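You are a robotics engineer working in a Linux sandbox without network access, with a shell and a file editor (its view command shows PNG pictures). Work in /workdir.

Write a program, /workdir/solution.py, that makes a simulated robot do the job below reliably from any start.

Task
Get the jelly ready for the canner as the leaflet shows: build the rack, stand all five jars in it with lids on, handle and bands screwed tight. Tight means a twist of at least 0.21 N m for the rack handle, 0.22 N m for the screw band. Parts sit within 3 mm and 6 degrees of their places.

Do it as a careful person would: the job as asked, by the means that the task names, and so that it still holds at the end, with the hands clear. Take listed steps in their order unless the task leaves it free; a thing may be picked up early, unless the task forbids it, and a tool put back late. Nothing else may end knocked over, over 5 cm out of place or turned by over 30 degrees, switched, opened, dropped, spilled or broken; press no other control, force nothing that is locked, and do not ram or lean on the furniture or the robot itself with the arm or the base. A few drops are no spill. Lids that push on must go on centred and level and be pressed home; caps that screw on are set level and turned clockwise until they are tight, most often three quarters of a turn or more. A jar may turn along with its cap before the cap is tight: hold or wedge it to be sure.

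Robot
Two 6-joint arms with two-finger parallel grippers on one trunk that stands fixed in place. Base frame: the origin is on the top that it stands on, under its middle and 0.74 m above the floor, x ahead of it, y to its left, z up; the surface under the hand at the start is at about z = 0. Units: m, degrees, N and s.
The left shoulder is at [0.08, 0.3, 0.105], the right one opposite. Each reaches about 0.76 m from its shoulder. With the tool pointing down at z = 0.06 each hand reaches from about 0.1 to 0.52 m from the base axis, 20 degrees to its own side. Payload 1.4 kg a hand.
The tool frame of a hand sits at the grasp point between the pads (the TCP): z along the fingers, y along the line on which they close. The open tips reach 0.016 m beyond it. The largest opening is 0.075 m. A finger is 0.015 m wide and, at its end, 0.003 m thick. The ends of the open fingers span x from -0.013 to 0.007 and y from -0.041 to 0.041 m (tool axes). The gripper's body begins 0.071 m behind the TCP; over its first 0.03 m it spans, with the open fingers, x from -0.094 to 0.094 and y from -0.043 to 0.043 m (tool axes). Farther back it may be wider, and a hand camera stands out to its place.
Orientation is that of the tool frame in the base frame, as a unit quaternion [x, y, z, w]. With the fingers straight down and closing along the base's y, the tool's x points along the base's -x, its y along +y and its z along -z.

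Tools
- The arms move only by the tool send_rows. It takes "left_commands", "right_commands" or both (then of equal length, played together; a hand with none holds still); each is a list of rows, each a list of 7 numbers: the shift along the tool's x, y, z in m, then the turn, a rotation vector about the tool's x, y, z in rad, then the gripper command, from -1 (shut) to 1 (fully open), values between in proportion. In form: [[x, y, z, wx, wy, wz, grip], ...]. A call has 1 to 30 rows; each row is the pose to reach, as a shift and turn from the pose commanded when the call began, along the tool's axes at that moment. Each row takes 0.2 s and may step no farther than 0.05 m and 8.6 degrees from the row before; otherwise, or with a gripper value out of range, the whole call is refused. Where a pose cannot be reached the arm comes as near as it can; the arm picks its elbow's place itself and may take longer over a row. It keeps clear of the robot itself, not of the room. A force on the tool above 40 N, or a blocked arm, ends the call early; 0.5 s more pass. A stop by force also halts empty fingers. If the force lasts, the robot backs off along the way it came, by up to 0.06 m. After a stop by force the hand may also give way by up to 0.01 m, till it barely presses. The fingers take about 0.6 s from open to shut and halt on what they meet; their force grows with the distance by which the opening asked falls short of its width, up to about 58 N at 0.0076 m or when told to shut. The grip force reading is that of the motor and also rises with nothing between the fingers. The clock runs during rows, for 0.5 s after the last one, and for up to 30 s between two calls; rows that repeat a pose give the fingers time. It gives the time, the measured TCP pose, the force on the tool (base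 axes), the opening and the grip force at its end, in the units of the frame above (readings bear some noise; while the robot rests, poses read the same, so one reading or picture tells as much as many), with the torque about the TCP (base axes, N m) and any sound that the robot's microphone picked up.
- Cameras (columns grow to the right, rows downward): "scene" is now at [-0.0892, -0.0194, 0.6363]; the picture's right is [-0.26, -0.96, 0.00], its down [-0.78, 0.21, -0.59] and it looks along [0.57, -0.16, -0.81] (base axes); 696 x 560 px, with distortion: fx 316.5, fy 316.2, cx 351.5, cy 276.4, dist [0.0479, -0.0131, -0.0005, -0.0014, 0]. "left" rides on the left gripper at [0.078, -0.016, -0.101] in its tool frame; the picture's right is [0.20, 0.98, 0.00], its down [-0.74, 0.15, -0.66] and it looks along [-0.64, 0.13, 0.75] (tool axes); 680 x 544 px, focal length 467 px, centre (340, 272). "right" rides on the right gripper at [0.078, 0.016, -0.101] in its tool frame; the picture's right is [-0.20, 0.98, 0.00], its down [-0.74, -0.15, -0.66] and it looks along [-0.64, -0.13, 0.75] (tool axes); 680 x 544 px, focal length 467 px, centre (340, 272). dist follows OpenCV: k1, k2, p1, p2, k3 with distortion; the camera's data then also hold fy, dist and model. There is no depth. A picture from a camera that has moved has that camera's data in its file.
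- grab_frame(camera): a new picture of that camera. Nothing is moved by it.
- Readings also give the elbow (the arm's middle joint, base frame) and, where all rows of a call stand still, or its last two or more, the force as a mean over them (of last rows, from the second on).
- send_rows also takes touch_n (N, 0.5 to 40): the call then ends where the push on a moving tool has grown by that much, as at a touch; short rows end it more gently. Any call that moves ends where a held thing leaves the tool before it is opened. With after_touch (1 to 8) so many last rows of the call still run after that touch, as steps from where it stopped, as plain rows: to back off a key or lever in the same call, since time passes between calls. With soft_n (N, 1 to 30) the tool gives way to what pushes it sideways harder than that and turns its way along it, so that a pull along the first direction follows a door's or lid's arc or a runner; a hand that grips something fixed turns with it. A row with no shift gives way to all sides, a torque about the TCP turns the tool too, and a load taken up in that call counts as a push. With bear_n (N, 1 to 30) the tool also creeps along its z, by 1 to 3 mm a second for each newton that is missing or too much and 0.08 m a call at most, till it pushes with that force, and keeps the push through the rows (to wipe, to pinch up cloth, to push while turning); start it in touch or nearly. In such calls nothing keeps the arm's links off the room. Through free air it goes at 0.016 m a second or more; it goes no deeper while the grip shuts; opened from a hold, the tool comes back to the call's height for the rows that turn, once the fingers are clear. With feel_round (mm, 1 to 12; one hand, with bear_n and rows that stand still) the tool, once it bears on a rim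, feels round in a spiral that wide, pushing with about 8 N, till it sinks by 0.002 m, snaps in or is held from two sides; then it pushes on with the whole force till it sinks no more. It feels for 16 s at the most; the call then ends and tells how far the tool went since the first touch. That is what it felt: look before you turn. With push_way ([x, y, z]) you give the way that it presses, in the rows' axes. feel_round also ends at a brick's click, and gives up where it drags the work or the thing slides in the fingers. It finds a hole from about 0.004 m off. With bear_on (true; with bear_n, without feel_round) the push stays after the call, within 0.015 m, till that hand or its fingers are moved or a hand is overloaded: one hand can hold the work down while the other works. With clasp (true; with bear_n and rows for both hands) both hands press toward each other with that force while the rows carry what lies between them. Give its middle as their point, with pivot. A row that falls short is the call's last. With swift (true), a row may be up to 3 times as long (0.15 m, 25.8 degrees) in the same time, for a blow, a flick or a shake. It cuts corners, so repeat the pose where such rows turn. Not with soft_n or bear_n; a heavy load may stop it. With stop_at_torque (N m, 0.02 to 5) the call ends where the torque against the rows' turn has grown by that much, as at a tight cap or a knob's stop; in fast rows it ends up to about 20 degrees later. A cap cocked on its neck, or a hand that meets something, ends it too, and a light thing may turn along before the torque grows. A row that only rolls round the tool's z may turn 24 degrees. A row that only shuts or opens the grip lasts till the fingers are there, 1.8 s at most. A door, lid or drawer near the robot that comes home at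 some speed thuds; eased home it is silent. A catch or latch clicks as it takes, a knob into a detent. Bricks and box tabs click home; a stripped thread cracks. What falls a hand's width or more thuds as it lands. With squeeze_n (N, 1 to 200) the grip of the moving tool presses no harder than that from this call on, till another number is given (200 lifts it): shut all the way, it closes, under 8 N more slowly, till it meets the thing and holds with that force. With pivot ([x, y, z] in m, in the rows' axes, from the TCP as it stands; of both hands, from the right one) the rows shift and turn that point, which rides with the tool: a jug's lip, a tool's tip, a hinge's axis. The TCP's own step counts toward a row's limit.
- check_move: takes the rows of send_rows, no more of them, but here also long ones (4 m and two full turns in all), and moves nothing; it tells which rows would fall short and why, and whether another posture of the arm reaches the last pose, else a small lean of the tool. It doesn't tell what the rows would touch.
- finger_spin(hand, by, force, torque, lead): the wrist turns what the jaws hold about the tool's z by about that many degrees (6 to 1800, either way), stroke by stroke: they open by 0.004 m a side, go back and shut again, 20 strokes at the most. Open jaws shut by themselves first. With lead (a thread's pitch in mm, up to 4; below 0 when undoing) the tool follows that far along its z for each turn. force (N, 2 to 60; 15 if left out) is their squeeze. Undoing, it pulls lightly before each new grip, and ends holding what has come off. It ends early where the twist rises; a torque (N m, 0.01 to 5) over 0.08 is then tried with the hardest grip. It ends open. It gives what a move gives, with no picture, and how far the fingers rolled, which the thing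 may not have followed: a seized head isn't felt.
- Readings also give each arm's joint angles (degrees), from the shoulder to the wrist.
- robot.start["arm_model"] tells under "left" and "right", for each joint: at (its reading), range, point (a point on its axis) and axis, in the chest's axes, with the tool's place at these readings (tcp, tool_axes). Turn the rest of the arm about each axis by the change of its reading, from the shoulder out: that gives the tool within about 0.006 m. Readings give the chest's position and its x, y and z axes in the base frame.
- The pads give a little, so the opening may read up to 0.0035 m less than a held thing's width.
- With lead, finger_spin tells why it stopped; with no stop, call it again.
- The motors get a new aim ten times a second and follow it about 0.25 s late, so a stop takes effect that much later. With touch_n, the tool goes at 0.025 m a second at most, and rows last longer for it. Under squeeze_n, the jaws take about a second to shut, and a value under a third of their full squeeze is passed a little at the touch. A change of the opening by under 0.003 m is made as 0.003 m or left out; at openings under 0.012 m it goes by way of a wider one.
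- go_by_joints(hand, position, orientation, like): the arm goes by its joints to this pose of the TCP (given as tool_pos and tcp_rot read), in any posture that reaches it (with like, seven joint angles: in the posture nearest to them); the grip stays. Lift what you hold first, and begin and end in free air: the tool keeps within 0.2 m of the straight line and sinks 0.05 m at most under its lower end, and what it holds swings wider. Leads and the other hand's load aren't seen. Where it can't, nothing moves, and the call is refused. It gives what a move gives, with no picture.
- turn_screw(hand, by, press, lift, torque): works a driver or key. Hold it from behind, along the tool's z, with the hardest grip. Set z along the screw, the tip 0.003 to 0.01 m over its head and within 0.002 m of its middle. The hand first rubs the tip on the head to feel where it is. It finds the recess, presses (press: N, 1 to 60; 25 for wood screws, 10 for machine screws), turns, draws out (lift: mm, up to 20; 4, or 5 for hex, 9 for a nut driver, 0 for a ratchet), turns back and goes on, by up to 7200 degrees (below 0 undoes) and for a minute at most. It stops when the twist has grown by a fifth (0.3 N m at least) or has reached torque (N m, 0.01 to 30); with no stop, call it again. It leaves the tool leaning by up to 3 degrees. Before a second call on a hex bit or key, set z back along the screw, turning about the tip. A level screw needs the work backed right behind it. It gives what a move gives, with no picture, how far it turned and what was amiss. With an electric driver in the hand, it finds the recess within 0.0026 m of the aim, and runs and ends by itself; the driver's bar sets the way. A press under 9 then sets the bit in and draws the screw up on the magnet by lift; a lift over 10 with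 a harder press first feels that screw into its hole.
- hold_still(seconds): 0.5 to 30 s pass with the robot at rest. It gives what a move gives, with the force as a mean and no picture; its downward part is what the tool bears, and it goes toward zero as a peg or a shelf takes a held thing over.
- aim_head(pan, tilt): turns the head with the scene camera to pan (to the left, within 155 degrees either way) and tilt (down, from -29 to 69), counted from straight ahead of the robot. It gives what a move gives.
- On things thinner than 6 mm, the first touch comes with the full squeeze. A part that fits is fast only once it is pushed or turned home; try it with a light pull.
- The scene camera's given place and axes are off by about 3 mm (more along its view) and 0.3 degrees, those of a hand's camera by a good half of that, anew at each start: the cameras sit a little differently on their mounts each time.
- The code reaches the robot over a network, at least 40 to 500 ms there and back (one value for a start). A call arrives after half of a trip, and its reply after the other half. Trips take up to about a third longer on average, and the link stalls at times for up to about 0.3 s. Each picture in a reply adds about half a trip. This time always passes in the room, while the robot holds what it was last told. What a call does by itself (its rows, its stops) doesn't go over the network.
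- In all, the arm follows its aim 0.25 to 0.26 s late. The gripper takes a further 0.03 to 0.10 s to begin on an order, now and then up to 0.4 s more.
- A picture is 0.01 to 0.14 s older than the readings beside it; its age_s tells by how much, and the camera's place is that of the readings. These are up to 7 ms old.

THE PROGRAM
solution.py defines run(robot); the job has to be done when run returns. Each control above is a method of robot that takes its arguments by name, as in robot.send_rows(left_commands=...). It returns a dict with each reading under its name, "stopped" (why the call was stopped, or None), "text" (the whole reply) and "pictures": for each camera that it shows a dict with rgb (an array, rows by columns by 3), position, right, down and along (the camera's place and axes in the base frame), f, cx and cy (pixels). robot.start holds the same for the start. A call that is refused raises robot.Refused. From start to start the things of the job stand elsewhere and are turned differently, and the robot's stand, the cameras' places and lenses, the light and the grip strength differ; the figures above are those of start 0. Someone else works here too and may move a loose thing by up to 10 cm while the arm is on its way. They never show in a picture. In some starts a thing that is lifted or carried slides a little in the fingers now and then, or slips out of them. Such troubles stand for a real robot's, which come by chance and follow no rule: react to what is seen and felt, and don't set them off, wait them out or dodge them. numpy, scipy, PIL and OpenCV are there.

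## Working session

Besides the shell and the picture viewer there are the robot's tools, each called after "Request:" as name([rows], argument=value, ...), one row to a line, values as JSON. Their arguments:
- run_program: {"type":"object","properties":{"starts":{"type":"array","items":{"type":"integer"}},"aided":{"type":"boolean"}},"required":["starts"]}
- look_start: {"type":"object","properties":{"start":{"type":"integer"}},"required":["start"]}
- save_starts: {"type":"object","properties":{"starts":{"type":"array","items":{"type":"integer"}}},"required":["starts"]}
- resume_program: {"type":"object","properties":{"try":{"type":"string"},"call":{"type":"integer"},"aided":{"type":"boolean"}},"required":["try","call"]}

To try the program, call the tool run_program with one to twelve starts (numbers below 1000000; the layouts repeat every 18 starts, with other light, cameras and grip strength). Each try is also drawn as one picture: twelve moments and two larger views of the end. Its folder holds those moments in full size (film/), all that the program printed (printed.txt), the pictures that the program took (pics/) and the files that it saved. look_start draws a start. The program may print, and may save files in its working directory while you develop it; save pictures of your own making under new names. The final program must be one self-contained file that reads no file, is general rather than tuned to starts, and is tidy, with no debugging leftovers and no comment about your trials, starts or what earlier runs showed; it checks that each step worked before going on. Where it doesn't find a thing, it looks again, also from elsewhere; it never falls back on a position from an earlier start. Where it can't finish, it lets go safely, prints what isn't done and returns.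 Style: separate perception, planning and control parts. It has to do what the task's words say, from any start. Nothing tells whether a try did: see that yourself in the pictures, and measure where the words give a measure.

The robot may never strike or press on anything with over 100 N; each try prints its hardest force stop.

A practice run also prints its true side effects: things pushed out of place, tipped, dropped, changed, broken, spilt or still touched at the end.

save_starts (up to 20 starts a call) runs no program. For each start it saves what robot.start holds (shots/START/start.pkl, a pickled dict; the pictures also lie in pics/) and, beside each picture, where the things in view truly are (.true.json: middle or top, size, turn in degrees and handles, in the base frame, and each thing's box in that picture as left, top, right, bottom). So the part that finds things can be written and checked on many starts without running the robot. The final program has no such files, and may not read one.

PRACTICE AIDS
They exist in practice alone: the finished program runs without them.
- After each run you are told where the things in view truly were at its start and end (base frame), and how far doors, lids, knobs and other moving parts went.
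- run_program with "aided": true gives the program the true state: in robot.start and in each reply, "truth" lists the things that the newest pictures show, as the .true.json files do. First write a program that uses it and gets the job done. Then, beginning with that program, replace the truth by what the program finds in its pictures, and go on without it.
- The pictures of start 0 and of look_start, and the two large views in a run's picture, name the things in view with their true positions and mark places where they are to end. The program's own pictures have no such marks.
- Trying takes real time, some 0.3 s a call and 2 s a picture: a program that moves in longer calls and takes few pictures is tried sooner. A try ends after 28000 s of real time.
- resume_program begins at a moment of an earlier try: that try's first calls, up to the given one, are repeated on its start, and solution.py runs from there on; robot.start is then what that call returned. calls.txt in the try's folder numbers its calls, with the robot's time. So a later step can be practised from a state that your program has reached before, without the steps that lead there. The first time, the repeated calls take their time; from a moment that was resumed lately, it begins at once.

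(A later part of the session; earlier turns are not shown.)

```bash
cd /workdir && cat dev/src/25_world.py dev/src/26_close.py
```

```text
# ---------------------------------------------------------------------------
# Perception: what is known of the table
# ---------------------------------------------------------------------------

class World:
    """The furniture, the rack with what has been put into it, and the loose parts."""

    def __init__(self):
        self.mats, self.leaflet, self.rack = [], None, None
        self.cloth, self.pucks, self.loose = [], [], []
        self.ghosts, self.pardoned = [], []    # parts that were not where they seemed to be; those given a second chance
        self.placed = {}    # the poses, in the rack's frame, of parts by their kind and place
        self.sealed, self.tight, self.handle_turn = set(), set(), 0.0
        self.upset, self.unsought = set(), set()    # the kinds of which one may have fallen; those not looked for since

    def seat(self, kind, place):
        """Where a part belongs, in the rack's frame. Lids and bands belong on their jar, wherever that stands."""
        if kind in (LID, BAND):
            spot = self.placed[JAR, place][:3, 3]
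        else:
            spot = apply(self.placed[DIVIDER, 0], RINGS[place]) if kind.count > 1 else np.zeros(3)
        return pose(place=spot * (1, 1, 0) + kind.seat * UP)

    def open_places(self, kind):
        """The places that lack a part of this kind and are ready for it."""
        if kind is SEALED_JAR:
            ready = self.sealed
        elif kind is JAR:
            ready = set(range(5)) - self.sealed if (HANDLE, 0) in self.tight else ()
        else:
            ready = [0] if kind is SPACER else self.places(KINDS[KINDS.index(kind) - 1])
        return [place for place in ready if (kind, place) not in self.placed]

    def places(self, kind):
        return [place for placed, place in self.placed if placed is kind]

    def not_tight(self, kind):
        screwed = self.places(kind) if kind in (HANDLE, BAND, SEALED_JAR) else ()
        return [place for place in screwed if (kind, place) not in self.tight]

    def wanted(self, kind):
        """How many parts of a kind have yet to go into the rack."""
        total = len(self.sealed) if kind is SEALED_JAR else kind.count - len(self.sealed) * (kind.count > 1)
        return total - len(self.places(kind))

    def lying_about(self, kind):
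        return [part for part in self.loose if part.kind is kind]

    def missing(self, kind):
        return self.wanted(kind) > len(self.lying_about(kind))

    def undone(self):
        kinds = (*KINDS, SEALED_JAR)
        return ([f'{self.wanted(kind)} {kind.name}(s) not in the rack' for kind in kinds if self.wanted(kind)]
                + [f'a {kind.name} not screwed tight' for kind in kinds for _ in self.not_tight(kind)])

    def in_rack(self, point):
        return distance(point, self.rack[:3, 3]) < PLATE_RADIUS

    def rests(self, kind):
        return [*kind.rests, *kind.falls] if kind in self.upset else kind.rests

    def take(self, part):
        if part in self.loose:
            self.loose.remove(part)
            on_puck = part.kind is LID and abs(part.frame[2, 3] - PUCK_TOP - 0.002) < 0.004
            if on_puck and all(distance(part.middle, puck) > 0.03 for puck in self.pucks):
                self.pucks.append(part.frame[:3, 3])

    def put(self, kind, place):
        self.placed[kind, place] = self.seat(kind, place)
        if kind is HANDLE:
            self.handle_turn = 0.0

    def unseat(self, kind, place):
        """Counts a part in the rack as a loose one again."""
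        self.loose.append(Part(kind, self.rack @ self.placed.pop((kind, place)), sure=True))
        self.upset.add(kind)

    def seal(self, place, band):
        """Counts a jar, its lid and its band, which has this pose, as one thing from now on."""
        for kind in (JAR, LID, BAND):
            self.placed.pop((kind, place), None)
        self.sealed.add(place)
        self.placed[SEALED_JAR, place] = levelled(inverse(self.rack) @ band, JAR.seat)

    def lose(self, part):
        """Notes that a part is not where it seemed to be."""
        if part in self.loose:
            self.loose.remove(part)
            self.ghosts.append(part)
            self.upset.add(part.kind)
            self.unsought.add(part.kind)

    def pardon(self, kind):
        """Gives the ghosts of a kind a second chance. Those in the rack don't show from afar, so they count at once."""
        before = [part for part in self.pardoned if part.kind is kind]
        for ghost in [ghost for ghost in self.ghosts if ghost.kind is kind and not ghost.near(before, 0.015)]:
            self.ghosts.remove(ghost)
            self.pardoned.append(ghost)
            if self.in_rack(ghost.middle):
                self.loose.append(ghost)

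    def drop(self, part):
        """Notes that a part has left the fingers. Over an open place of the rack it has most likely fallen into that."""
        self.upset.add(part.kind)
        self.unsought.add(part.kind)
        seats = [Part(part.kind, self.rack @ self.seat(part.kind, place), True) for place in self.open_places(part.kind)]
        self.loose += [seat for seat in seats if seat.near([part], 0.03)]

    def note_fallen(self, part):
        """Notes a part that has been found by its colours, unless it has been looked for there in vain too often."""
        if part and sum(part.near([ghost], 0.015) for ghost in self.ghosts if ghost.kind is part.kind) < 3:
            self.loose.append(part)

    def doubt(self, kind):
        """Gives up the loose parts of a kind, so that others are looked for."""
        for part in self.lying_about(kind):
            self.lose(part)

    def racked(self, skip=None):
        """The parts in the rack, but for those in the place to be skipped."""
        return [Part(kind, self.rack @ frame) for (kind, place), frame in self.placed.items()
                if kind.count == 1 or place != skip]

    def inside_mat(self, point):
        """How far a point lies inside the edge of a mat; below 0 outside them."""
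        return max(np.min(MAT_CORNERS[2, :2] - np.abs(apply(inverse(mat), point)[:2])) for mat in self.mats)

    def ground(self, point, radius=0.0):
        """The height of what a thing of this radius stands on."""
        return MAT_TOP * (self.inside_mat(point) > -radius)

    def grounds(self, point):
        """The heights that the ground may have at a point that is only roughly known, the likelier first."""
        return list(dict.fromkeys(self.ground(point, radius) for radius in (0, 0.012, -0.012)))

    def beside_mats(self):
        """The strips outside the mats, as columns. They hold a basket with a cloth in it, or a low tray."""
        strips = []
        for mat, sign in zip(sorted(self.mats, key=lambda mat: mat[1, 3]), (-1, 1)):
            corners = mat[:3, 3] * (1, 1, 0) + STRIP_CORNERS * (1, sign, 0)
            basket = any(abs(outline[:, 1].mean() - corners[:, 1].mean()) < 0.15 for outline in self.cloth)
            strips.append((corners, 0.023, 0.085) if basket else (corners, 0, 0.043))
        return strips

    def columns(self, without=None, skip=None):
        """All that an arm has to keep clear of, each as a ground outline, a radius round it and a height."""
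        columns = [(np.zeros(3), 0.06, 0.05), (np.zeros(3), 0.035, 0.7), (self.rack[:3, 3], PLATE_RADIUS, PLATE_TOP),
                   (self.rack[:3, 3], 0.004, STUD_TOP), *self.beside_mats()]
        for base in BASES.values():
            columns += [(base, 0.052, 0.14), (base + MAT_CORNERS * (0.25, 0.75, 0), 0, 0.008)]
        for part in np.linspace(0, 1, 24):
            edge = apply(self.leaflet, LEAFLET_CORNERS[1:3] + 1.5 * part * (LEAFLET_CORNERS[0] - LEAFLET_CORNERS[1]))
            columns.append((edge, 0.005, edge[0, 2] + 0.01))
        columns += [(apply(mat, MAT_CORNERS), 0, MAT_TOP) for mat in self.mats]
        columns += [(outline, 0, 0.105) for outline in self.cloth] + [(puck, 0.012, PUCK_TOP) for puck in self.pucks]
        parts = [part for part in self.loose + self.racked(skip) if without not in (part, part.kind)]
        return columns + [column for part in parts for column in part.columns()]

    def find_furniture(self, view):
        """Finds the mats, the leaflet and the rack plate. Returns whether all are known."""
        overview = Overview(view)
        if len(mats := overview.find_mats()) == 2:
            self.mats = mats
            cloth = cv2.morphologyEx((overview.plan('cloth', 0.08) > 0.7).view(np.uint8), cv2.MORPH_OPEN, np.ones((7, 7)))
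            outlines = cv2.findContours(cloth * self.zone(0.34), cv2.RETR_EXTERNAL, cv2.CHAIN_APPROX_SIMPLE)[0]
            self.cloth = [Overview.GRID[tuple(cv2.convexHull(outline)[:, 0].T[::-1])] for outline in outlines]
        self.leaflet = next(iter(overview.find_leaflet()), self.leaflet)
        self.rack = next(iter(overview.find_plate()), self.rack)
        return len(self.mats) == 2 and self.leaflet is not None and self.rack is not None

    def follow_plate(self, view):
        """Notes the rack's new place if a picture shows that it has been shifted."""
        for plate in Overview(view).find_plate():
            if 0.015 < distance(plate[:3, 3], self.rack[:3, 3]) < 0.13:
                self.rack = pose(self.rack[:3, :3], plate[:3, 3] * (1, 1, 0))

    def zone(self, beyond):
        """The cells of an overview that lie at most so far to the side of the mats' middles."""
        sides = [mat[1, 3] for mat in self.mats]
        x, y = Overview.GRID[..., 0], Overview.GRID[..., 1]
        return (y > min(sides) - beyond) & (y < max(sides) + beyond) & (x < self.mats[0][0, 3] + 0.33)

    def open_zone(self):
        """The cells of an overview where a loose part may lie."""
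        zone = self.zone(0.24).view(np.uint8)
        behind_leaflet = apply(self.leaflet, np.vstack([LEAFLET_CORNERS[1:3], LEAFLET_CORNERS[[3, 0]] * (2, 1.3, 0)]))
        strips = [corners + MAT_CORNERS * (0.2, 0, 0) + (0.03, 0, 0) for corners, _, _ in self.beside_mats()]
        for corners in [behind_leaflet] + strips:
            cells = (corners - Overview.GRID[0, 0])[:, 1::-1] / Overview.CELL
            cv2.fillConvexPoly(zone, cells.round().astype(np.int32), 0)
        return zone

    def update(self, view):
        """Checks the loose parts against a picture and adds missing ones."""
        overview, zone = Overview(view), self.open_zone()
        for part in self.racked():
            view.hide(hull_points(part.kind, part.frame), 2)
        for kind in (SEALED_JAR, JAR, BAND, HANDLE, DIVIDER, LID, SPACER):
            if kind is DIVIDER:
                view.hide(apply(self.rack, ring(20)[0] * PLATE_RADIUS + PLATE_TOP * UP), 1)
                view.hide(apply(self.leaflet, LEAFLET_CORNERS + np.outer((0.04, 0.008, -0.008, -0.04), (0, 1, 0))), 1)
            if self.wanted(kind):
                self.update_kind(overview, zone, kind, self.wanted(kind))
            for part in self.lying_about(kind):
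                view.hide(hull_points(kind, part.frame), 2)

    def update_kind(self, overview, zone, kind, wanted):
        view = overview.view
        spots = [(Part(kind, shifted(frame, self.ground(frame[:3, 3]) * UP)), colour)
                 for frame, colour in overview.candidates(kind, self.rests(kind), zone, wanted + 4)
                 if colour > kind.least[0]]
        known = self.lying_about(kind)
        kept = [part for part in known if part.sure or part.near([spot for spot, _ in spots], 0.02)
                or view.shows(view.project(hull_points(kind, part.frame))).mean() < 0.8]
        ghosts = [ghost for ghost in self.ghosts if ghost.kind is kind]
        found = [(self.refine(view, spot) * colour, spot) for spot, colour in spots
                 if len(kept) < wanted and not spot.near(ghosts, 0.015)]
        for merit, spot in sorted(found, key=first, reverse=True):
            if merit and len(kept) < wanted and not spot.near(kept, 0.03):
                kept.append(spot)
        unseen = [part for part in known if part not in kept][:wanted - len(kept)]
        self.loose = [part for part in self.loose if part.kind is not kind] + kept + unseen

    def refine(self, view, part):
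        """Fits a part that shows by its colours to the picture's edges. Returns how well it fits, or 0."""
        kind, spread = part.kind, (0.008, 0.008, 0.003, 0.06, 0.06, 0.1)
        guesses = attitudes(view, self, part) if kind is SPACER or kind in self.upset else [part.frame]
        if kind is HANDLE and not part.upright:
            guesses = list(handle_poses(view, self, part))
        fits = [fit_outline(view, kind.shape, [guess], spread, 0.012) for guess in guesses]
        if kind is SEALED_JAR:
            fits = [(frame, fit * (0.4 + kind.paint.share(view, frame))) for frame, fit in fits]
        part.frame, fit = max([(fits[0][0], fits[0][1] + 0.11)] + fits, key=second)
        if part.upright and kind is not HANDLE:
            height = kind.rests[0][2, 3] + self.ground(part.middle, 0.8 * min(kind.hull[0][0], 0.03))
            foot = view.on_level(view.project(part.frame[:3, 3]), height)
            part.frame = pose(rot(UP * bearing(part.frame[:3, 0])), foot)
        fit = min(fit, max(map(second, fits)))
        return fit * (fit > kind.least[1]) * (1 + 0.15 * part.upright)


# ---------------------------------------------------------------------------
# Perception: close looks with a hand's camera
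# ---------------------------------------------------------------------------

GOOD_FIT = 0.42
RACK_ON_PLATE = pose(rot(UP * 0.1 * np.pi), -PLATE_TOP * UP)    # the leaflet has a ring between two spokes of holes
STANDING = np.array([0.003, 0.003, 0.002, 0.012, 0.012, 0.02])
TUMBLED = np.array([0.005, 0.005, 0.004, 0.12, 0.12, 0.12])
LID_SPREAD = np.array([0.002, 0.002, 0.001, 0.03, 0.03, 0.001])


def levelled(frame, height=None):
    """The frame stood upright, at its own height or the one given."""
    up = frame[:3, 2] * np.sign(frame[2, 2])
    place = frame[:3, 3] if height is None else frame[:3, 3] * (1, 1, 0) + height * UP
    return pose(rot(np.cross(up, UP)) @ frame[:3, :3], place)


def swung(frame):
    """The frame, and the same turned by up to a tenth of a turn either way."""
    return [frame @ pose(rot(UP * angle)) for angle in sorted(np.linspace(-0.6, 0.6, 13), key=abs)]


def hide_part(view, part, spare=0.0):
    """Masks a part, but for the openings in it."""
    out = ring(20)[0]
    if part.kind is BAND and not spare:
        for ways in zip(out, np.roll(out, 1, 0)):
            view.hide(apply(part.frame, [way * radius + z * UP for way in ways for radius, z in BAND_SECTION]), 2)
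        return
    for radius, low, high in part.kind.hull if part.kind is not DIVIDER else part.kind.hull[1:]:
        view.hide(apply(part.frame, np.vstack([out * (radius + spare) + z * UP for z in (low, high + spare)])))


def hide_nearer(view, parts, point):
    for part in parts:
        if distance(part.middle, view.eye) < distance(point, view.eye) - 0.02:
            hide_part(view, part, 0.001)


def attitudes(view, world, part):
    """A part in every way that it may stand or lie, on the same line of sight. From afar these look alike."""
    kind, axis = part.kind, part.frame[:3, 2]
    if kind in (DIVIDER, HANDLE):
        return [part.frame]
    poses = []
    for rest in world.rests(kind):
        way = rest[:3, 2] * (-1 if kind is SPACER and rest[:3, 2] @ axis < 0 else 1)
        turn = Rotation.align_vectors([way], [axis])[0].as_matrix() @ part.frame[:3, :3]
        middle = view.on_level(view.project(part.middle), Part(kind, rest).middle[2] + world.ground(part.middle))
        poses.append(pose(turn, middle - kind.hull[-1][2] / 2 * way))
    return poses


def handle_poses(view, world, handle):
    """A lying handle swung a little about its knob, with either end on whatever may be under it."""
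    seen, axis = apply(handle.frame, KNOB * UP), handle.frame[:3, 2]
    for swing, below_knob in itertools.product((0, -0.1, 0.1, -0.22, 0.22), world.grounds(seen)):
        knob = view.on_level(view.project(seen), below_knob + 0.0165)
        foot = knob * (1, 1, 0) - KNOB * heading(bearing(axis) + swing)
        for below_foot in world.grounds(foot):
            way = unit(knob - foot - (below_foot + 0.009) * UP)
            yield pose(rot(np.cross(axis, way)) @ handle.frame[:3, :3], knob - KNOB * way)


def resting_poses(view, world, part):
    """How a part that is about there may rest. A jar or a band may stand aslant over a mat's edge."""
    radius, point = part.kind.hull[0][0], part.frame[:3, 3]
    if part.kind is HANDLE and not part.upright:
        return [part.frame, *handle_poses(view, world, part)]
    if part.kind is DIVIDER:
        return swung(part.frame)
    if part.frame[2, 2] < 0.7 or part.kind not in (JAR, BAND) or abs(world.inside_mat(point)) > radius + 0.012:
        return [part.frame]
    inward = unit([world.inside_mat(point + 0.001 * axis) - world.inside_mat(point) for axis in np.eye(3)])
    turn = levelled(part.frame)[:3, :3]
    return [part.frame] + [pose(rot(slope * np.cross(inward, UP)) @ turn, point * (1, 1, 0) + height * UP)
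                           for slope, height in ((0, 0), (0, MAT_TOP), (0.17, 0.004), (0.28, 0.0065))]


def leaning(part):
    """A part tipped a little in every direction, as when it has come to rest on something."""
    return [pose(rot(0.22 * way), part.middle + 0.003 * UP) @ shifted(part.frame, -part.middle) for way in ring(6)[0]]


def by_colour(views, kind, middle, reach):
    """The pose in any attitude, about within reach of a point, in which a part covers most of its colours in the views."""
    half = kind.hull[-1][2] / 2 * UP
    turns, middles = Rotation.random(5000, CHANCE), middle + reach * CHANCE.uniform(-1, 1, (5000, 3))
    for scatter in np.geomspace(1, 0.04, 18):
        matrices = turns.as_matrix()
        filled, matched = sum(kind.paint.cover(view, matrices, middles - matrices @ half) for view in views)
        merits = np.where(middles[:, 2] > 0.8 * half[2], matched - 0.45 * filled, -np.inf)
        ranks = np.argsort(-merits)[np.arange(800) % int(15 + 90 * scatter)]
        best = pose(matrices[ranks[0]], middles[ranks[0]] - matrices[ranks[0]] @ half)
        turns = Rotation.from_rotvec(CHANCE.normal(0, 0.45 * scatter, (800, 3))) * turns[ranks]
        middles = middles[ranks] + CHANCE.normal(0, 0.012 * scatter, (800, 3))
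    return best


def find_fallen(views, world, kind):
    """A part that lies in or beside the rack in any attitude, by its colours in several views, or None."""
    masked = [view.copy() for view in views]
    for view, other in itertools.product(masked, world.loose + world.racked()):
        if other.kind is HANDLE or other.kind.paint and other.kind.paint.patches.keys() & kind.paint.patches.keys():
            hide_part(view, other, 0.001)
    part = Part(kind, by_colour(masked, kind, world.rack[:3, 3] + 0.05 * UP, np.array([0.16, 0.16, 0.04])), sure=True)
    covers = np.array([kind.paint.cover(view, part.frame[None, :3, :3], part.frame[None, :3, 3])[:, 0] for view in masked])
    showing = (covers[:, 1] > 0.5 * covers[:, 0]) & (covers[:, 1] > 0.002)
    note('fallen', at=part.frame, covers=covers.T * 100, truth=(kind, part.frame))  #dev
    if showing.sum() < 2:
        return None
    flipped = part.frame @ pose(rot((np.pi, 0, 0)), kind.hull[-1][2] * UP)
    fits = [[fit_tumbled(views[k], world, Part(kind, frame)) for k in np.argsort(-covers[:, 1])[:3]]
            for frame in [part.frame, flipped][:1 + (kind is not SEALED_JAR)]]
    part.frame = max(max(fits, key=lambda found: sum(map(second, found))), key=second)[0]
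    note('tumbled', at=part.frame, fits=np.array([list(map(second, found)) for found in fits]), truth=(kind, part.frame))  #dev
    return part


def fit_tumbled(view, world, part):
    """Fits a part whose attitude is only roughly known. Returns its pose and how well the picture bears that out."""
    view, frame = view.copy(), part.frame
    hide_nearer(view, world.racked(), part.middle)
    for _ in range(3):
        guesses = [frame, *leaning(Part(part.kind, frame))]
        frame, fit = fit_outline(view, part.kind.shape, guesses, TUMBLED, 0.008, paint=part.kind.paint)
    return frame, fit


def locate(view, world, part, search):
    """The pose of a part that lies within `search` of where it is thought to, or None."""
    hide_nearer(view, [other for other in world.loose + world.racked() if other is not part], part.middle)
    kind, spread = part.kind, (search / 2, search / 2, 0.003, 0.04, 0.04, 0.15)
    frame, fit = fit_outline(view, kind.shape, resting_poses(view, world, part), spread, search)
    if kind is HANDLE:
        again = fit_outline(view, kind.shape, resting_poses(view, world, Part(HANDLE, frame)), spread, search / 2)
        frame, fit = max((frame, fit), again, key=second)
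    elif kind.paint and frame[2, 2] < 0.9:
        frame, fit = fit_tumbled(view, world, Part(kind, frame))
    if kind is SPACER or kind in world.upset and not (kind.paint and world.in_rack(part.middle)):
        other, other_fit = fit_outline(view, kind.shape, attitudes(view, world, part), spread, search, paint=kind.paint)
        frame, fit = (other, other_fit) if other_fit > fit + 0.03 else (frame, fit)
    if fit < GOOD_FIT + 0.1:
        other, other_fit = fit_outline(view, kind.shape, leaning(part), (0.01, 0.01, 0.006, 0.1, 0.1, 0.15), search)
        frame, fit = (other, other_fit) if other_fit > GOOD_FIT + 0.1 else (frame, fit)
    note('locate', kind.name, fit=fit, at=frame, moved=gap(part.frame, frame), truth=(kind, frame))  #dev
    if fit < GOOD_FIT or kind is LID and shows_jelly(view, frame[:3, 3]):
        return None
    return levelled(frame) if abs(frame[2, 2]) > 0.998 else frame


def locate_in_hand(view, tool, cargo, grip):
    """The cargo's pose in tool axes, or None. Between flat pads it can slide and swivel."""
    pads = apply(cargo.frame, grip.height * UP)
    for angles, search, enough in (((0, -0.08, 0.08), 0.005, 0.6), ((-0.18, 0.18, -0.3, 0.3, 0), 0.012, GOOD_FIT)):
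        guesses = [tool @ pose(rot((0, angle, 0)), pads) @ shifted(cargo.frame, -pads) for angle in angles]
        if cargo.kind is DIVIDER:
            guesses += swung(tool @ cargo.frame)
        frame, fit = fit_outline(view, cargo.kind.shape, guesses, (0.6 * search, 0.001, 0.6 * search, 0.03, 0.08, 0.03),
                                 search, tool[:3, :3])
        note('in hand', cargo.kind.name, fit=fit, moved=gap(cargo.frame, inverse(tool) @ frame))  #dev
        if fit > enough * (0.75 if cargo.kind is DIVIDER else 1):
            return inverse(tool) @ frame
    return None


def locate_rack(view, world, wide=False):
    """The rack's pose by the holes in its plate, else by the outlines of its parts, or None."""
    if sighting := sight_plate(view, world.rack[:3, 3]):
        rack = view.frame @ sighting[0] @ RACK_ON_PLATE
        rack = rack @ fifths(rack, world.rack)
        note('plate', n=sighting[1], moved=gap(world.rack, rack))  #dev
    else:
        parts = [(part.kind.shape, inverse(world.rack) @ part.frame) for part in world.racked()]
        guesses = swung(world.rack) if wide else [world.rack]
        rack, fit = fit_outline(view, Group([(PLATE, pose())] + parts), guesses, STANDING, 0.015 if wide else 0.008)
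        note('rack', fit=fit, moved=gap(world.rack, rack))  #dev
        if fit < (1 if wide else 0.7) * GOOD_FIT:
            return None
    world.rack = levelled(rack, 0)
    return rack


def locate_racked(view, world, shape, frame, place):
    """The pose of something that stands about there in a place of the rack, or None."""
    hide_nearer(view, world.racked(place), frame[:3, 3])
    found, fit = fit_outline(view, shape, swung(frame) if shape is DIVIDER.shape else [frame], STANDING, 0.007)
    if shape is LID.shape:
        found, fit = fit_outline(view, shape, [found, frame], (0.004, 0.004, 0.002, 0.08, 0.08, 0.001), 0.015)
    note('racked', fit=fit, moved=gap(frame, found))  #dev
    return found if fit > GOOD_FIT else None


def locate_seat(view, world, kind, place):
    """The pose that a part is to take in the rack, as this picture shows it, or None."""
    if kind not in (LID, BAND):
        rack = locate_rack(view, world)
        return None if rack is None else rack @ world.seat(kind, place)
    shape = JAR.shape if kind is LID else LIDDED_JAR
    if (jar := locate_racked(view, world, shape, world.rack @ world.placed[JAR, place], place)) is None:
        return None
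    world.placed[JAR, place] = levelled(inverse(world.rack) @ jar, JAR.seat)
    seat = jar @ pose(place=(LID.seat - JAR.seat) * UP)
    if kind is BAND:
        lid, fit = fit_outline(view, LID.shape, [seat], LID_SPREAD, 0.007)
        note('lid', fit=fit, moved=gap(seat, lid), truth=(LID, lid), truth2=(JAR, jar))  #dev
        seat = shifted(lid if fit > GOOD_FIT else seat, (BAND.seat - LID.seat) * UP)
    return seat


def measure_seated(view, world, kind, place):
    """How far a part in the rack is off its place, as a shift and a turn, or None. Notes how it stands."""
    if kind not in (LID, BAND):
        locate_rack(view, world)
    if (found := locate_racked(view, world, kind.shape, world.rack @ world.placed[kind, place], place)) is None:
        return None
    found = inverse(world.rack) @ found
    if kind is DIVIDER:
        found = found @ fifths(found, np.eye(4))
    world.placed[kind, place] = found if kind is LID else levelled(found, kind.seat)
    return gap(world.seat(kind, place), found)


def sits_well(kind, off):
    """Judges what `measure_seated` gives. What was felt to slide home sits well even if it doesn't show."""
    if off is None:
        return kind not in (HANDLE, LID, BAND)
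    askew = np.hypot(off[3], off[4]) > 0.05 or kind is DIVIDER and abs(off[5]) > 0.06
    return np.hypot(off[0], off[1]) < 0.006 and off[2] < (0.0065 if kind in (HANDLE, BAND) else 0.005) and not askew


def shows_jelly(view, middle):
    """Whether a jar's mouth is open, by the colour round its middle."""
    red, green, _ = np.median(sample(view.rgb.astype(np.float32), view.project(middle + 0.008 * ring(12)[0])), 0)
    return red > 1.8 * green


def shows_amiss(view, world, kind, place):
    """Whether this picture shows that a part in the rack doesn't sit well."""
    if (off := measure_seated(view, world, kind, place)) is None:
        return kind is LID
    note('beneath', off=off)  #dev
    return not sits_well(kind, off)


def hangs_on(view, world, band, place):
    """Whether the jar of a place has come along with its band, which has been raised to this pose."""
    standing = world.rack @ world.placed[JAR, place]
    hanging = pose(standing[:3, :3], band[:3, 3] - (BAND_ON_JAR + 0.002) * UP)
    hide_nearer(view, world.racked(place), standing[:3, 3])
    fits = [fit_outline(view, LIDDED_JAR, [frame], (0.0015, 0.0015, 0.001, 0.012, 0.012, 0.02), 0.004)[1]
            for frame in (standing, hanging)]
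    lid_left = fit_outline(view, LID.shape, [levelled(world.rack @ world.placed[LID, place])], LID_SPREAD, 0.005)[1]
    note('hangs', fits=np.array(fits), lid=lid_left, truth=(JAR, standing))  #dev
    return lid_left < 0.35 and fits[1] > fits[0] - 0.08


def locate_carried(view, carrier, frame):
    """The pose of the sealed jar that another hand holds about there, or None."""
    for finger in finger_slices(carrier.width):
        view.hide(apply(carrier.tool, finger[:3].reshape(-1, 3)), 6)
    found, fit = fit_outline(view, SEALED_JAR.shape, [frame], (0.004, 0.004, 0.004, 0.02, 0.02, 0.02), 0.012)
    note('carried', fit=fit, moved=gap(frame, found))  #dev
    return found if fit > GOOD_FIT else None
```

```bash
cd /workdir && cat dev/src/41_hand.py; cat dev/lib.py; cat tmp/v2.py
```

```text
# ---------------------------------------------------------------------------
# Control: what a hand can do with a part
# ---------------------------------------------------------------------------

HARDEST_GRIP = 60
HANDLE_TWIST, BAND_TWIST = 0.3, 0.43    # N m as felt, well over what counts as tight

# How a part is offered to its place, try by try: tipped by so many degrees, nearer to the camera and aside in mm.
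PLAIN_OFFERS = ((0, 0, 0), (0, 0, 0), (0, 0.8, 0), (0, -0.8, 0), (0, 0, 0.8), (0, 0, -0.8), (0, 1.5, 0), (0, -1.5, 0))
OFFERS = {LID: ((0, 0, 0), (0, 0, 1.2), (0, 0, -1.2), (0, 0, 0)),
          BAND: ((6, 0.7, 0), (0, 0, 0), (10, 1, 0), (6, 1.2, 0), (0, 0.5, 0), (6, 0.3, 0), (0, -0.5, 0), (10, 0.4, 0),
                 (6, 0.7, 0.6), (6, 0.7, -0.6), (6, -0.2, 0), (10, 1.6, 0))}


class Hand(Arm):
    def __init__(self, link, side, world):
        super().__init__(link, side)
        self.world = world
        self.cargo, self.grip = None, None    # the part that it holds, in tool axes, and how

    @property
    def foot(self):
        return self.cargo.frame[:3, 3]

    @property
    def carried(self):
        return self.tool @ self.cargo.frame

    @property
    def ahead(self):
        """The level direction that leads away from the camera."""
        return unit(np.cross(self.tool[:3, 1], UP))

    @property
    def lean(self):
        """The angle in degrees that the hand makes with its cargo's axis."""
        return np.degrees(np.arctan2(-self.cargo.frame[0, 2], -self.cargo.frame[2, 2]))

    @property
    def mover(self):
        return Mover(self.model, self.grip.width if self.cargo else self.opening, self.cargo)

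    def holds(self, grip):
        return abs(self.width + 0.001 - grip.width) < 0.0035

    # Getting about

    def go(self, tool, room=None):
        """Goes to a pose by a free route."""
        corners = self.mover.route(self.tool, tool, room or Room(self.world.columns()))
        if corners is None:
            raise Setback(f'the {self.side} arm finds no free way')
        note('go', legs=[round(100 * span(a, b)) for a, b in zip(corners, corners[1:])], to=tool)  #dev
        for a, b in zip(corners, corners[1:]):
            self.drive(a, b, span(a, b) / (0.032 if self.cargo else 0.042))
            if np.abs(self.q - b).max() > 0.04:
                note('ASTRAY', by=np.degrees(self.q - b))  #dev
                self.reset_aim()
                self.drive(self.q, b, 2)

    def park(self):
        if travel(self.tool, parked(self.side)) > 0.08:
            self.go(parked(self.side))

    def retreat(self, far=0.035):
        """Draws the fingers back along their length, as far as the arm can."""
        for tool in (backed(self.tool, far * share) for share in (1, 0.7, 0.4)):
            if self.model.joints(tool, 0) is not None:
                return self.move(tool)

    # Taking up and setting down

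    def close_on(self, part, grip, tool, squeeze):
        """Goes the last of the way and grips. Returns the part's pose in tool axes."""
        for _ in range(2):
            self.move(tool, 0.01)
            if np.linalg.norm(gap(self.tool, tool)[:3]) < 0.002:
                break
        if travel(self.tool, tool) > 0.015:
            raise Setback(f"the hand doesn't get to the {part.kind.name}")
        before = self.tool  #dev
        with suppress(Setback):
            self.shut(squeeze)
        note('shut', width=self.width * 1e3, miss=gap(tool, before), moved=gap(before, self.tool))  #dev
        if not self.holds(grip):
            raise Setback(f'the fingers missed the {part.kind.name}')
        held = inverse(self.tool) @ part.frame
        return shifted(held, -apply(held, grip.height * UP) * (0, 1, 0))

    def seize(self, part, grip, tool):
        """Makes a part its cargo. A lid has to lie at the very tips, or they would land on the jar before it does."""
        held = self.close_on(part, grip, tool, grip.squeeze)
        if part.kind is LID and (too_deep := grip.depth - held[2, 3]) > 0.0016:
            self.open(grip.width + 0.008)
            held = self.close_on(part, grip, backed(tool, too_deep / 3), grip.squeeze)
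        self.cargo, self.grip, self.load = Part(part.kind, held), grip, part.kind.weight

    def take(self, part, grip, tool, backs=(APPROACH, APPROACH / 2)):
        """Comes up to a part, looking at it from these distances, and grips it."""
        self.opening = grip.opening
        self.go(backed(tool, backs[0]))
        for count in range(5):
            before, seen = part.frame, locate(self.look(), self.world, part, 0.008 if count else 0.02)
            if seen is None:
                self.world.lose(part)
                raise Setback(f'the {part.kind.name} is not where it was')
            part.frame, part.sure, tool = seen, True, seen @ inverse(before) @ tool
            if seen[:3, 2] @ before[:3, 2] < 0.85 or part.kind is LID and seen[2, 3] < before[2, 3] - 0.006:
                raise Setback(f'the {part.kind.name} lies otherwise than it seemed to')
            if count >= len(backs) - 1 and distance(*(apply(f, grip.height * UP) for f in (before, seen))) < 0.004:
                break
            room = Room(self.world.columns(part))
            if part in self.world.loose and self.mover.crowding(backed(tool, 0, 0.004), room)[0] > 1:
                better = stance(self.model, part.kind, grip, Spot(seen, empty=False), inverse(seen) @ tool, room)[1]
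                tool = tool if better is None else better
            self.go(backed(tool, backs[min(count + 1, len(backs) - 1)]))
        try:
            self.seize(part, grip, tool)
        except Setback:
            part.misses += 1
            if part.misses % 3 == 0:
                self.world.lose(part)
            raise
        self.world.take(part)

    def lift(self):
        """Raises the cargo from where it stood or lay, and clear of the stud or the rings if that was in the rack."""
        if self.world.in_rack(self.carried[:3, 3]):
            lowest = hull_points(self.cargo.kind, self.carried)[:, 2].min()
            self.move(backed(self.tool, 0, max(self.cargo.kind.entry + HOVER - lowest, 0.01)), 0.008)
        else:
            self.move(lifted(self.carried, self.tool), 0.012)

    def rise_to(self, height):
        self.move(self.model.tool(self.landing(self.q, self.foot, height)), 0.006)

    def see_cargo(self):
        """Looks how the cargo sits in the fingers. Returns the view with the cargo masked, or None if that's hidden."""
        view = self.look()
        if not self.holds(self.grip):
            raise Setback(f'the {self.cargo.kind.name} has slipped')
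        hide_nearer(view, [part for part in self.world.racked() if part.kind is HANDLE], self.carried[:3, 3])
        if (held := locate_in_hand(view, self.tool, self.cargo, self.grip)) is None:
            return None
        self.cargo.frame = held
        hide_part(view, Part(self.cargo.kind, self.carried))
        return view

    def over(self, frame, height):
        """The tool's pose from which the shoulder alone would lower the cargo by this height into that pose."""
        q = self.model.joints(frame @ inverse(self.cargo.frame), 0)
        if q is None:
            raise Setback(f'the place for the {self.cargo.kind.name} is out of reach')
        return self.model.tool(self.landing(q, self.foot, frame[2, 3] + height))

    def facing(self, spot, room):
        """The pose that the cargo is to take at a spot: that way round which suits the arm."""
        tool = stance(self.model, self.cargo.kind, self.grip, spot, inverse(self.cargo.frame), room)[1]
        if tool is None:
            raise Setback(f'no room to put the {self.cargo.kind.name} down')
        return tool @ self.cargo.frame

    def let_go(self):
        self.cargo, self.load = None, 0.0
        self.press(0)
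        self.open(self.grip.opening)
        self.retreat()

    def set_down(self, spot):
        """Brings the cargo to a resting spot and lowers it till it stands."""
        kind, frame = self.cargo.kind, self.facing(spot, Room(self.world.columns()))
        self.go(self.over(frame, 0.025))
        self.see_cargo()
        self.move(self.over(frame, HOVER))
        self.lower(self.foot, frame[2, 3] - 0.008)
        note('set down', at=self.carried, truth=(kind, frame))  #dev
        self.world.loose.append(Part(kind, shifted(frame, -spot.above * UP), sure=not spot.above))
        self.let_go()

    def abandon(self):
        """Lowers the cargo onto whatever is below it and lets go."""
        with suppress(Setback):
            self.lower(self.foot, -0.005, touch_n=6)
        self.world.drop(Part(self.cargo.kind, self.carried))
        self.let_go()

    # Putting into the rack

    def aim_at(self, place, spin):
        """Hovers with the cargo till it and its place show in line. Returns its entry pose and the last view."""
        world, kind = self.world, self.cargo.kind
        rise, hover = pose(place=(kind.entry - kind.seat) * UP), HOVER + 0.012 * (kind is BAND)
        entry = world.rack @ world.seat(kind, place) @ rise @ spin
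        for count in range(5):
            tool = self.over(entry, hover)
            if travel(self.tool, tool) > 0.03:
                self.go(tool)
            else:
                self.move(tool)
            if (view := self.see_cargo()) is None or (seat := locate_seat(view, world, kind, place)) is None:
                hover += 0.005
                continue
            entry = levelled(seat @ rise) @ spin
            miss = gap(self.model.tool(self.landing(self.q, self.foot, entry[2, 3])) @ self.cargo.frame, entry)
            note('aim', miss=miss)  #dev
            if count > 2 or np.linalg.norm(miss[:3]) < 0.0025 and np.linalg.norm(miss[3:]) < 0.03:
                return entry, view
        raise Setback(f"the {kind.name} or its place doesn't show")

    def feel_down(self, entry, depth):
        """Lowers the cargo through its entry pose, by that depth at most. Returns how far it has gone in."""
        self.trim(self.foot, entry[:3, 3], self.cargo.kind.slack)
        sunk = entry[2, 3] - self.lower(self.foot, entry[2, 3] - depth)
        note('lowered', sunk=1e3 * sunk, off=1e3 * (self.carried - entry)[:2, 3], truth=(self.cargo.kind, entry))  #dev
        return sunk

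    def slide_in(self, entry):
        """Lowers the cargo onto the stud or into its ring. Returns whether it went all the way."""
        depth = self.cargo.kind.entry - self.cargo.kind.seat
        if self.feel_down(entry, 0.01) < 0.005:
            return False
        self.move(shifted(entry, -depth * UP) @ inverse(self.cargo.frame), 0.006)
        self.press(3)
        note('slid', above=1e3 * (self.carried[2, 3] - entry[2, 3] + depth))  #dev
        if self.carried[2, 3] < entry[2, 3] - depth + 0.0035:
            return True
        self.move(backed(entry @ inverse(self.cargo.frame), 0, 0.005), 0.006)
        return False

    def lay_on(self, entry):
        """Lowers the lid till it, or a fingertip beside it, is on the jar's rim. Returns whether that is so."""
        return self.feel_down(entry, 0.006) > -0.0042

    def start_on(self, entry):
        """Sets the handle on the stud and gives it a first turn. Returns whether it stands on the thread."""
        self.feel_down(entry, 0.009)
        self.turn(entry, -FIRST_TURN, push=-5 * UP)
        self.press(1)
        rack = None if (view := self.see_cargo()) is None else locate_rack(view, self.world)
        stud = entry[:3, 3] if rack is None else apply(rack, STUD_TOP * UP)
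        note('turned on', foot=(self.carried[:3, 3] - stud) * 1e3, truth=(HANDLE, entry))  #dev
        if distance(self.carried[:3, 3], stud) < 0.00135:
            return True
        self.turn(entry, FIRST_TURN + 0.1, push=0 * UP)
        return False

    def tilt_on(self, entry):
        """Lowers the band over its lid, near side first if it is tipped. Returns whether it has sunk onto the thread."""
        tipped_over = np.hypot(*entry[:2, 2]) > 0.05
        if self.feel_down(entry, 0.005) > (-0.0015 if tipped_over else 0.0015):
            level = shifted(levelled(self.carried, entry[2, 3] - 0.0085), 0.0005 * tipped_over * self.ahead)
            self.pass_through([blend(self.tool, level @ inverse(self.cargo.frame), k / 6) for k in range(1, 7)])
        self.press(3)
        self.see_cargo()
        note('tilted on', foot=1e3 * (self.carried - entry)[:3, 3], truth=(BAND, entry))  #dev
        return self.carried[2, 3] < entry[2, 3] - 0.0037

    def jar_follows(self, place):
        """Raises the band a little. If its jar comes along, it stands that back and returns True."""
        low = self.carried[2, 3]
        self.rise_to(low + 0.016)
        if (view := self.see_cargo()) is None or not hangs_on(view, self.world, self.carried, place):
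            return False
        self.lower(self.foot, low - 0.003)
        return True

    def offer(self, place, spin):
        """One try at getting the cargo into its place. Returns whether it is in; if not, it hovers over it again."""
        kind = self.cargo.kind
        entry, view = self.aim_at(place, spin)
        if (beneath := {HANDLE: DIVIDER, BAND: LID}.get(kind)) and shows_amiss(view, self.world, beneath, place):
            self.rise_to(self.carried[2, 3] + 0.008)
            if (view := self.see_cargo()) is not None and shows_amiss(view, self.world, beneath, place):
                self.world.unseat(beneath, place)
                raise Setback(f"the {beneath.name} doesn't sit well")
        if {HANDLE: self.start_on, LID: self.lay_on, BAND: self.tilt_on}.get(kind, self.slide_in)(entry):
            return True
        if kind is BAND:
            return self.jar_follows(place)
        self.rise_to(self.carried[2, 3] + 0.012)
        return False

    def put_in(self, place, room):
        """Brings the cargo to its place in the rack and lets go once it sits there."""
        world, kind = self.world, self.cargo.kind
        seat = world.rack @ world.seat(kind, place)
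        frame = self.facing(Spot(seat, place), room)
        across = unit((frame @ inverse(self.cargo.frame))[:3, 1] * (1, 1, 0))
        for tilt, nearer, aside in OFFERS.get(kind, PLAIN_OFFERS):
            shift = (aside * across - nearer * np.cross(across, UP)) / 1000
            offered = pose(rot(-np.radians(tilt) * across) @ frame[:3, :3], frame[:3, 3] + shift)
            if self.offer(place, inverse(seat) @ offered):
                world.put(kind, place)
                return self.let_go()
            if not kind.seat_leans[0] - 5 < self.lean < kind.seat_leans[1] + 5:
                raise Setback(f'the {kind.name} has swivelled in the fingers')
        raise Setback(f"the {kind.name} doesn't go into its place")

    # Screwing

    def sight(self, part, place):
        """Looks where a part in the rack stands now. Returns whether it shows."""
        if (seen := locate_racked(self.look(), self.world, part.kind.shape, part.frame, place)) is not None:
            part.frame = pose(part.frame[:3, :3], seen[:3, 3])
        return seen is not None

    def stroke(self, part, hold, halts, push):
        """Grips a part in the rack and turns it clockwise, halting at these angles to feel the twist.

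        Lets go and returns True as soon as that has been high twice; else it turns back for the next stroke."""
        grip, made, high = part.kind.grips[0], 0, 0
        self.close_on(part, grip, part.frame @ hold, HARDEST_GRIP)
        start = self.tool
        for angle in halts:
            self.turn(part.frame, made - angle, turned(start, part.frame, -made), -push * UP)
            made, high = angle, (high + 1) * (self.twist_about(part.frame) > HANDLE_TWIST)
            note('stroke', deg=np.degrees(made), z=part.frame[2, 3] * 1e3, twist=self.twist_about(part.frame), force=self.force, truth=(part.kind, part.frame), truth2=('plate', part.frame))  #dev
            if high == 2:
                break
        self.press(0)
        self.open(grip.width + TURNING_PLAY)
        if high < 2:
            self.turn(part.frame, made, backed(turned(part.frame @ hold, part.frame, -made), 0.008))
        return high == 2

    def wring(self, holder):
        """Turns the band of a jar whose glass the other hand holds, by one stroke. Returns whether both feel it tight."""
        start, jar = self.tool, self.carried
        idle = np.array([hand.twist_about(jar) for hand in (self, holder)])
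        with suppress(Setback):
            for angle in np.linspace(0, TWIST, 9)[1:]:
                self.pass_through([turned(start, jar, -angle)], 0 * UP)
                felt = np.abs([hand.twist_about(jar) for hand in (self, holder)] - idle)
                note('wring', deg=np.degrees(angle), felt=felt, idle=idle, force=np.r_[self.force, holder.force], w=1e3 * np.array([self.width, holder.width]), truth=(BAND, jar), truth2=(JAR, jar))  #dev
                if felt.mean() > BAND_TWIST and felt.min() > BAND_TWIST / 2 or felt[0] > 2 * BAND_TWIST:
                    return True
        return False

    def grip_afresh(self, holder, jar, hold):
        """Lets the other hand bear the jar, turns back, and takes its band again with this pose in its frame."""
        self.press(0)
        self.load = 0.0
        self.open(self.grip.width + TURNING_PLAY)
        self.move(backed(jar.frame @ hold, 0.006))
        if (seen := locate_carried(self.look(), holder, jar.frame)) is not None:
            jar.frame = seen
        self.seize(jar, self.grip, jar.frame @ hold)
import sys, glob, os, pickle, cv2, numpy as np
np.set_printoptions(precision=3,suppress=True,linewidth=190)
exec(''.join(open(f).read() for f in sorted(glob.glob('/workdir/dev/src/*.py'))))
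def load(run):
    run=sorted(glob.glob(f'/workdir/runs/{run}*'))[0]
    log=pickle.load(open(run+'/log.pkl','rb'))
    fs=sorted([f for f in glob.glob(f'{run}/pics/*.png') if not os.path.basename(f).startswith('000_')],key=lambda f:int(os.path.basename(f).split('_')[0]))
    pics=[e for e in log if 'pic' in e]
    fs=fs[len(fs)-len(pics):]
    for e,f in zip(pics,fs):
        e['cam']=list(e['pic'])[0]; e['p']=e['pic'][e['cam']]; e['file']=f
    return log,[None]+pics
def picture(e): return dict(e['p'],rgb=cv2.imread(e['file'])[:,:,::-1].copy())
def view_of(e):
    v=View(picture(e),e['state'][e['cam']]['cam'] if e['cam']!='scene' and 'state' in e else None)
    return v
def grid(ims,cols,out):
    ims=list(ims)
    while len(ims)%cols: ims.append(np.zeros_like(ims[0]))
    cv2.imwrite(f'/workdir/tmp/{out}.png',np.vstack([np.hstack(ims[i:i+cols]) for i in range(0,len(ims),cols)])[:,:,::-1])
def show(v,items,Z=3,S=110,c=None,asp=.7):
    P=[trace(v,sh,F)[1] for sh,F in items]; c=np.vstack(P).mean(0).round() if c is None else np.array(c)
    im=cv2.warpAffine(v.rgb,np.array([[Z,0,-Z*(c[0]-S)+(Z-1)/2],[0,Z,-Z*(c[1]-S*asp)+(Z-1)/2]],float),(int(2*S*Z),int(2*asp*S*Z)),flags=cv2.INTER_CUBIC)
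    for px,col in zip(P,((0,0,255),(0,255,0),(255,0,255),(0,255,255))*9):
        for p in px: cv2.circle(im,tuple(((p-(c-(S,S*asp)))*Z+(Z-1)/2).round().astype(int)),2 if Z>2 else 1,col,-1)
    return im
def hview(e):
    v=view_of(e); st=e['state'][e['cam']]; hide_hand(v,st['tool'],st['width']); return v,st['tool']
def world_of(e):
    w=World(); d=e['world']; K={k.name:k for k in KINDS+(SEALED_JAR,)}
    w.mats,w.leaflet,w.rack,w.cloth,w.pucks=d['mats'],d['leaflet'],d['rack'],d['cloth'],d['pucks']
    w.loose=[Part(K[n],F,s) for n,F,s in d['loose']]; w.ghosts=[Part(K[n],F,s) for n,F,s in d['ghosts']]
    w.placed={(K[n],p):F for (n,p),F in d['placed'].items()}; w.tight={(K[n],p) for n,p in d['tight']}; w.sealed=d.get('sealed',set()); w.upset={K[n] for n in d.get('upset',())}
    return w
def note(*a,**k): pass
def loose_of(w,kind,near=None):
    ps=[p for p in w.loose if p.kind is kind]
    return ps[0] if near is None else min(ps,key=lambda p:distance(p.middle,near))
def tru(e,name): return [(t['centre'],t['yaw'],t['tilt']) for t in e['truth'] if name in t['name']]
def model_of(e,side):
    st=e['state'][side]; vals=np.r_[st['values'],np.zeros(21)][:21]; vals[6:12]=0
    m=ArmModel(side,inverse(st['tool'])@st['cam'],np.radians([0,25,-14.5,-10.3,0,0]),vals)
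    m.stand=st['tool']@inverse(forward(side,st['q']))
    return m
exec(open('/workdir/dev/lib.py').read())
ims=[]
for a in sys.argv[2:]:
    r,n=a.split(':'); log,P=load(f'{sys.argv[1]}_start{r}'); im=cv2.resize(picture(P[int(n)])['rgb'],(476,381),interpolation=cv2.INTER_AREA); cv2.putText(im,a,(5,20),0,.7,(255,255,0),2); ims.append(im)
grid(ims,3 if len(ims)!=4 else 2,'o')
```

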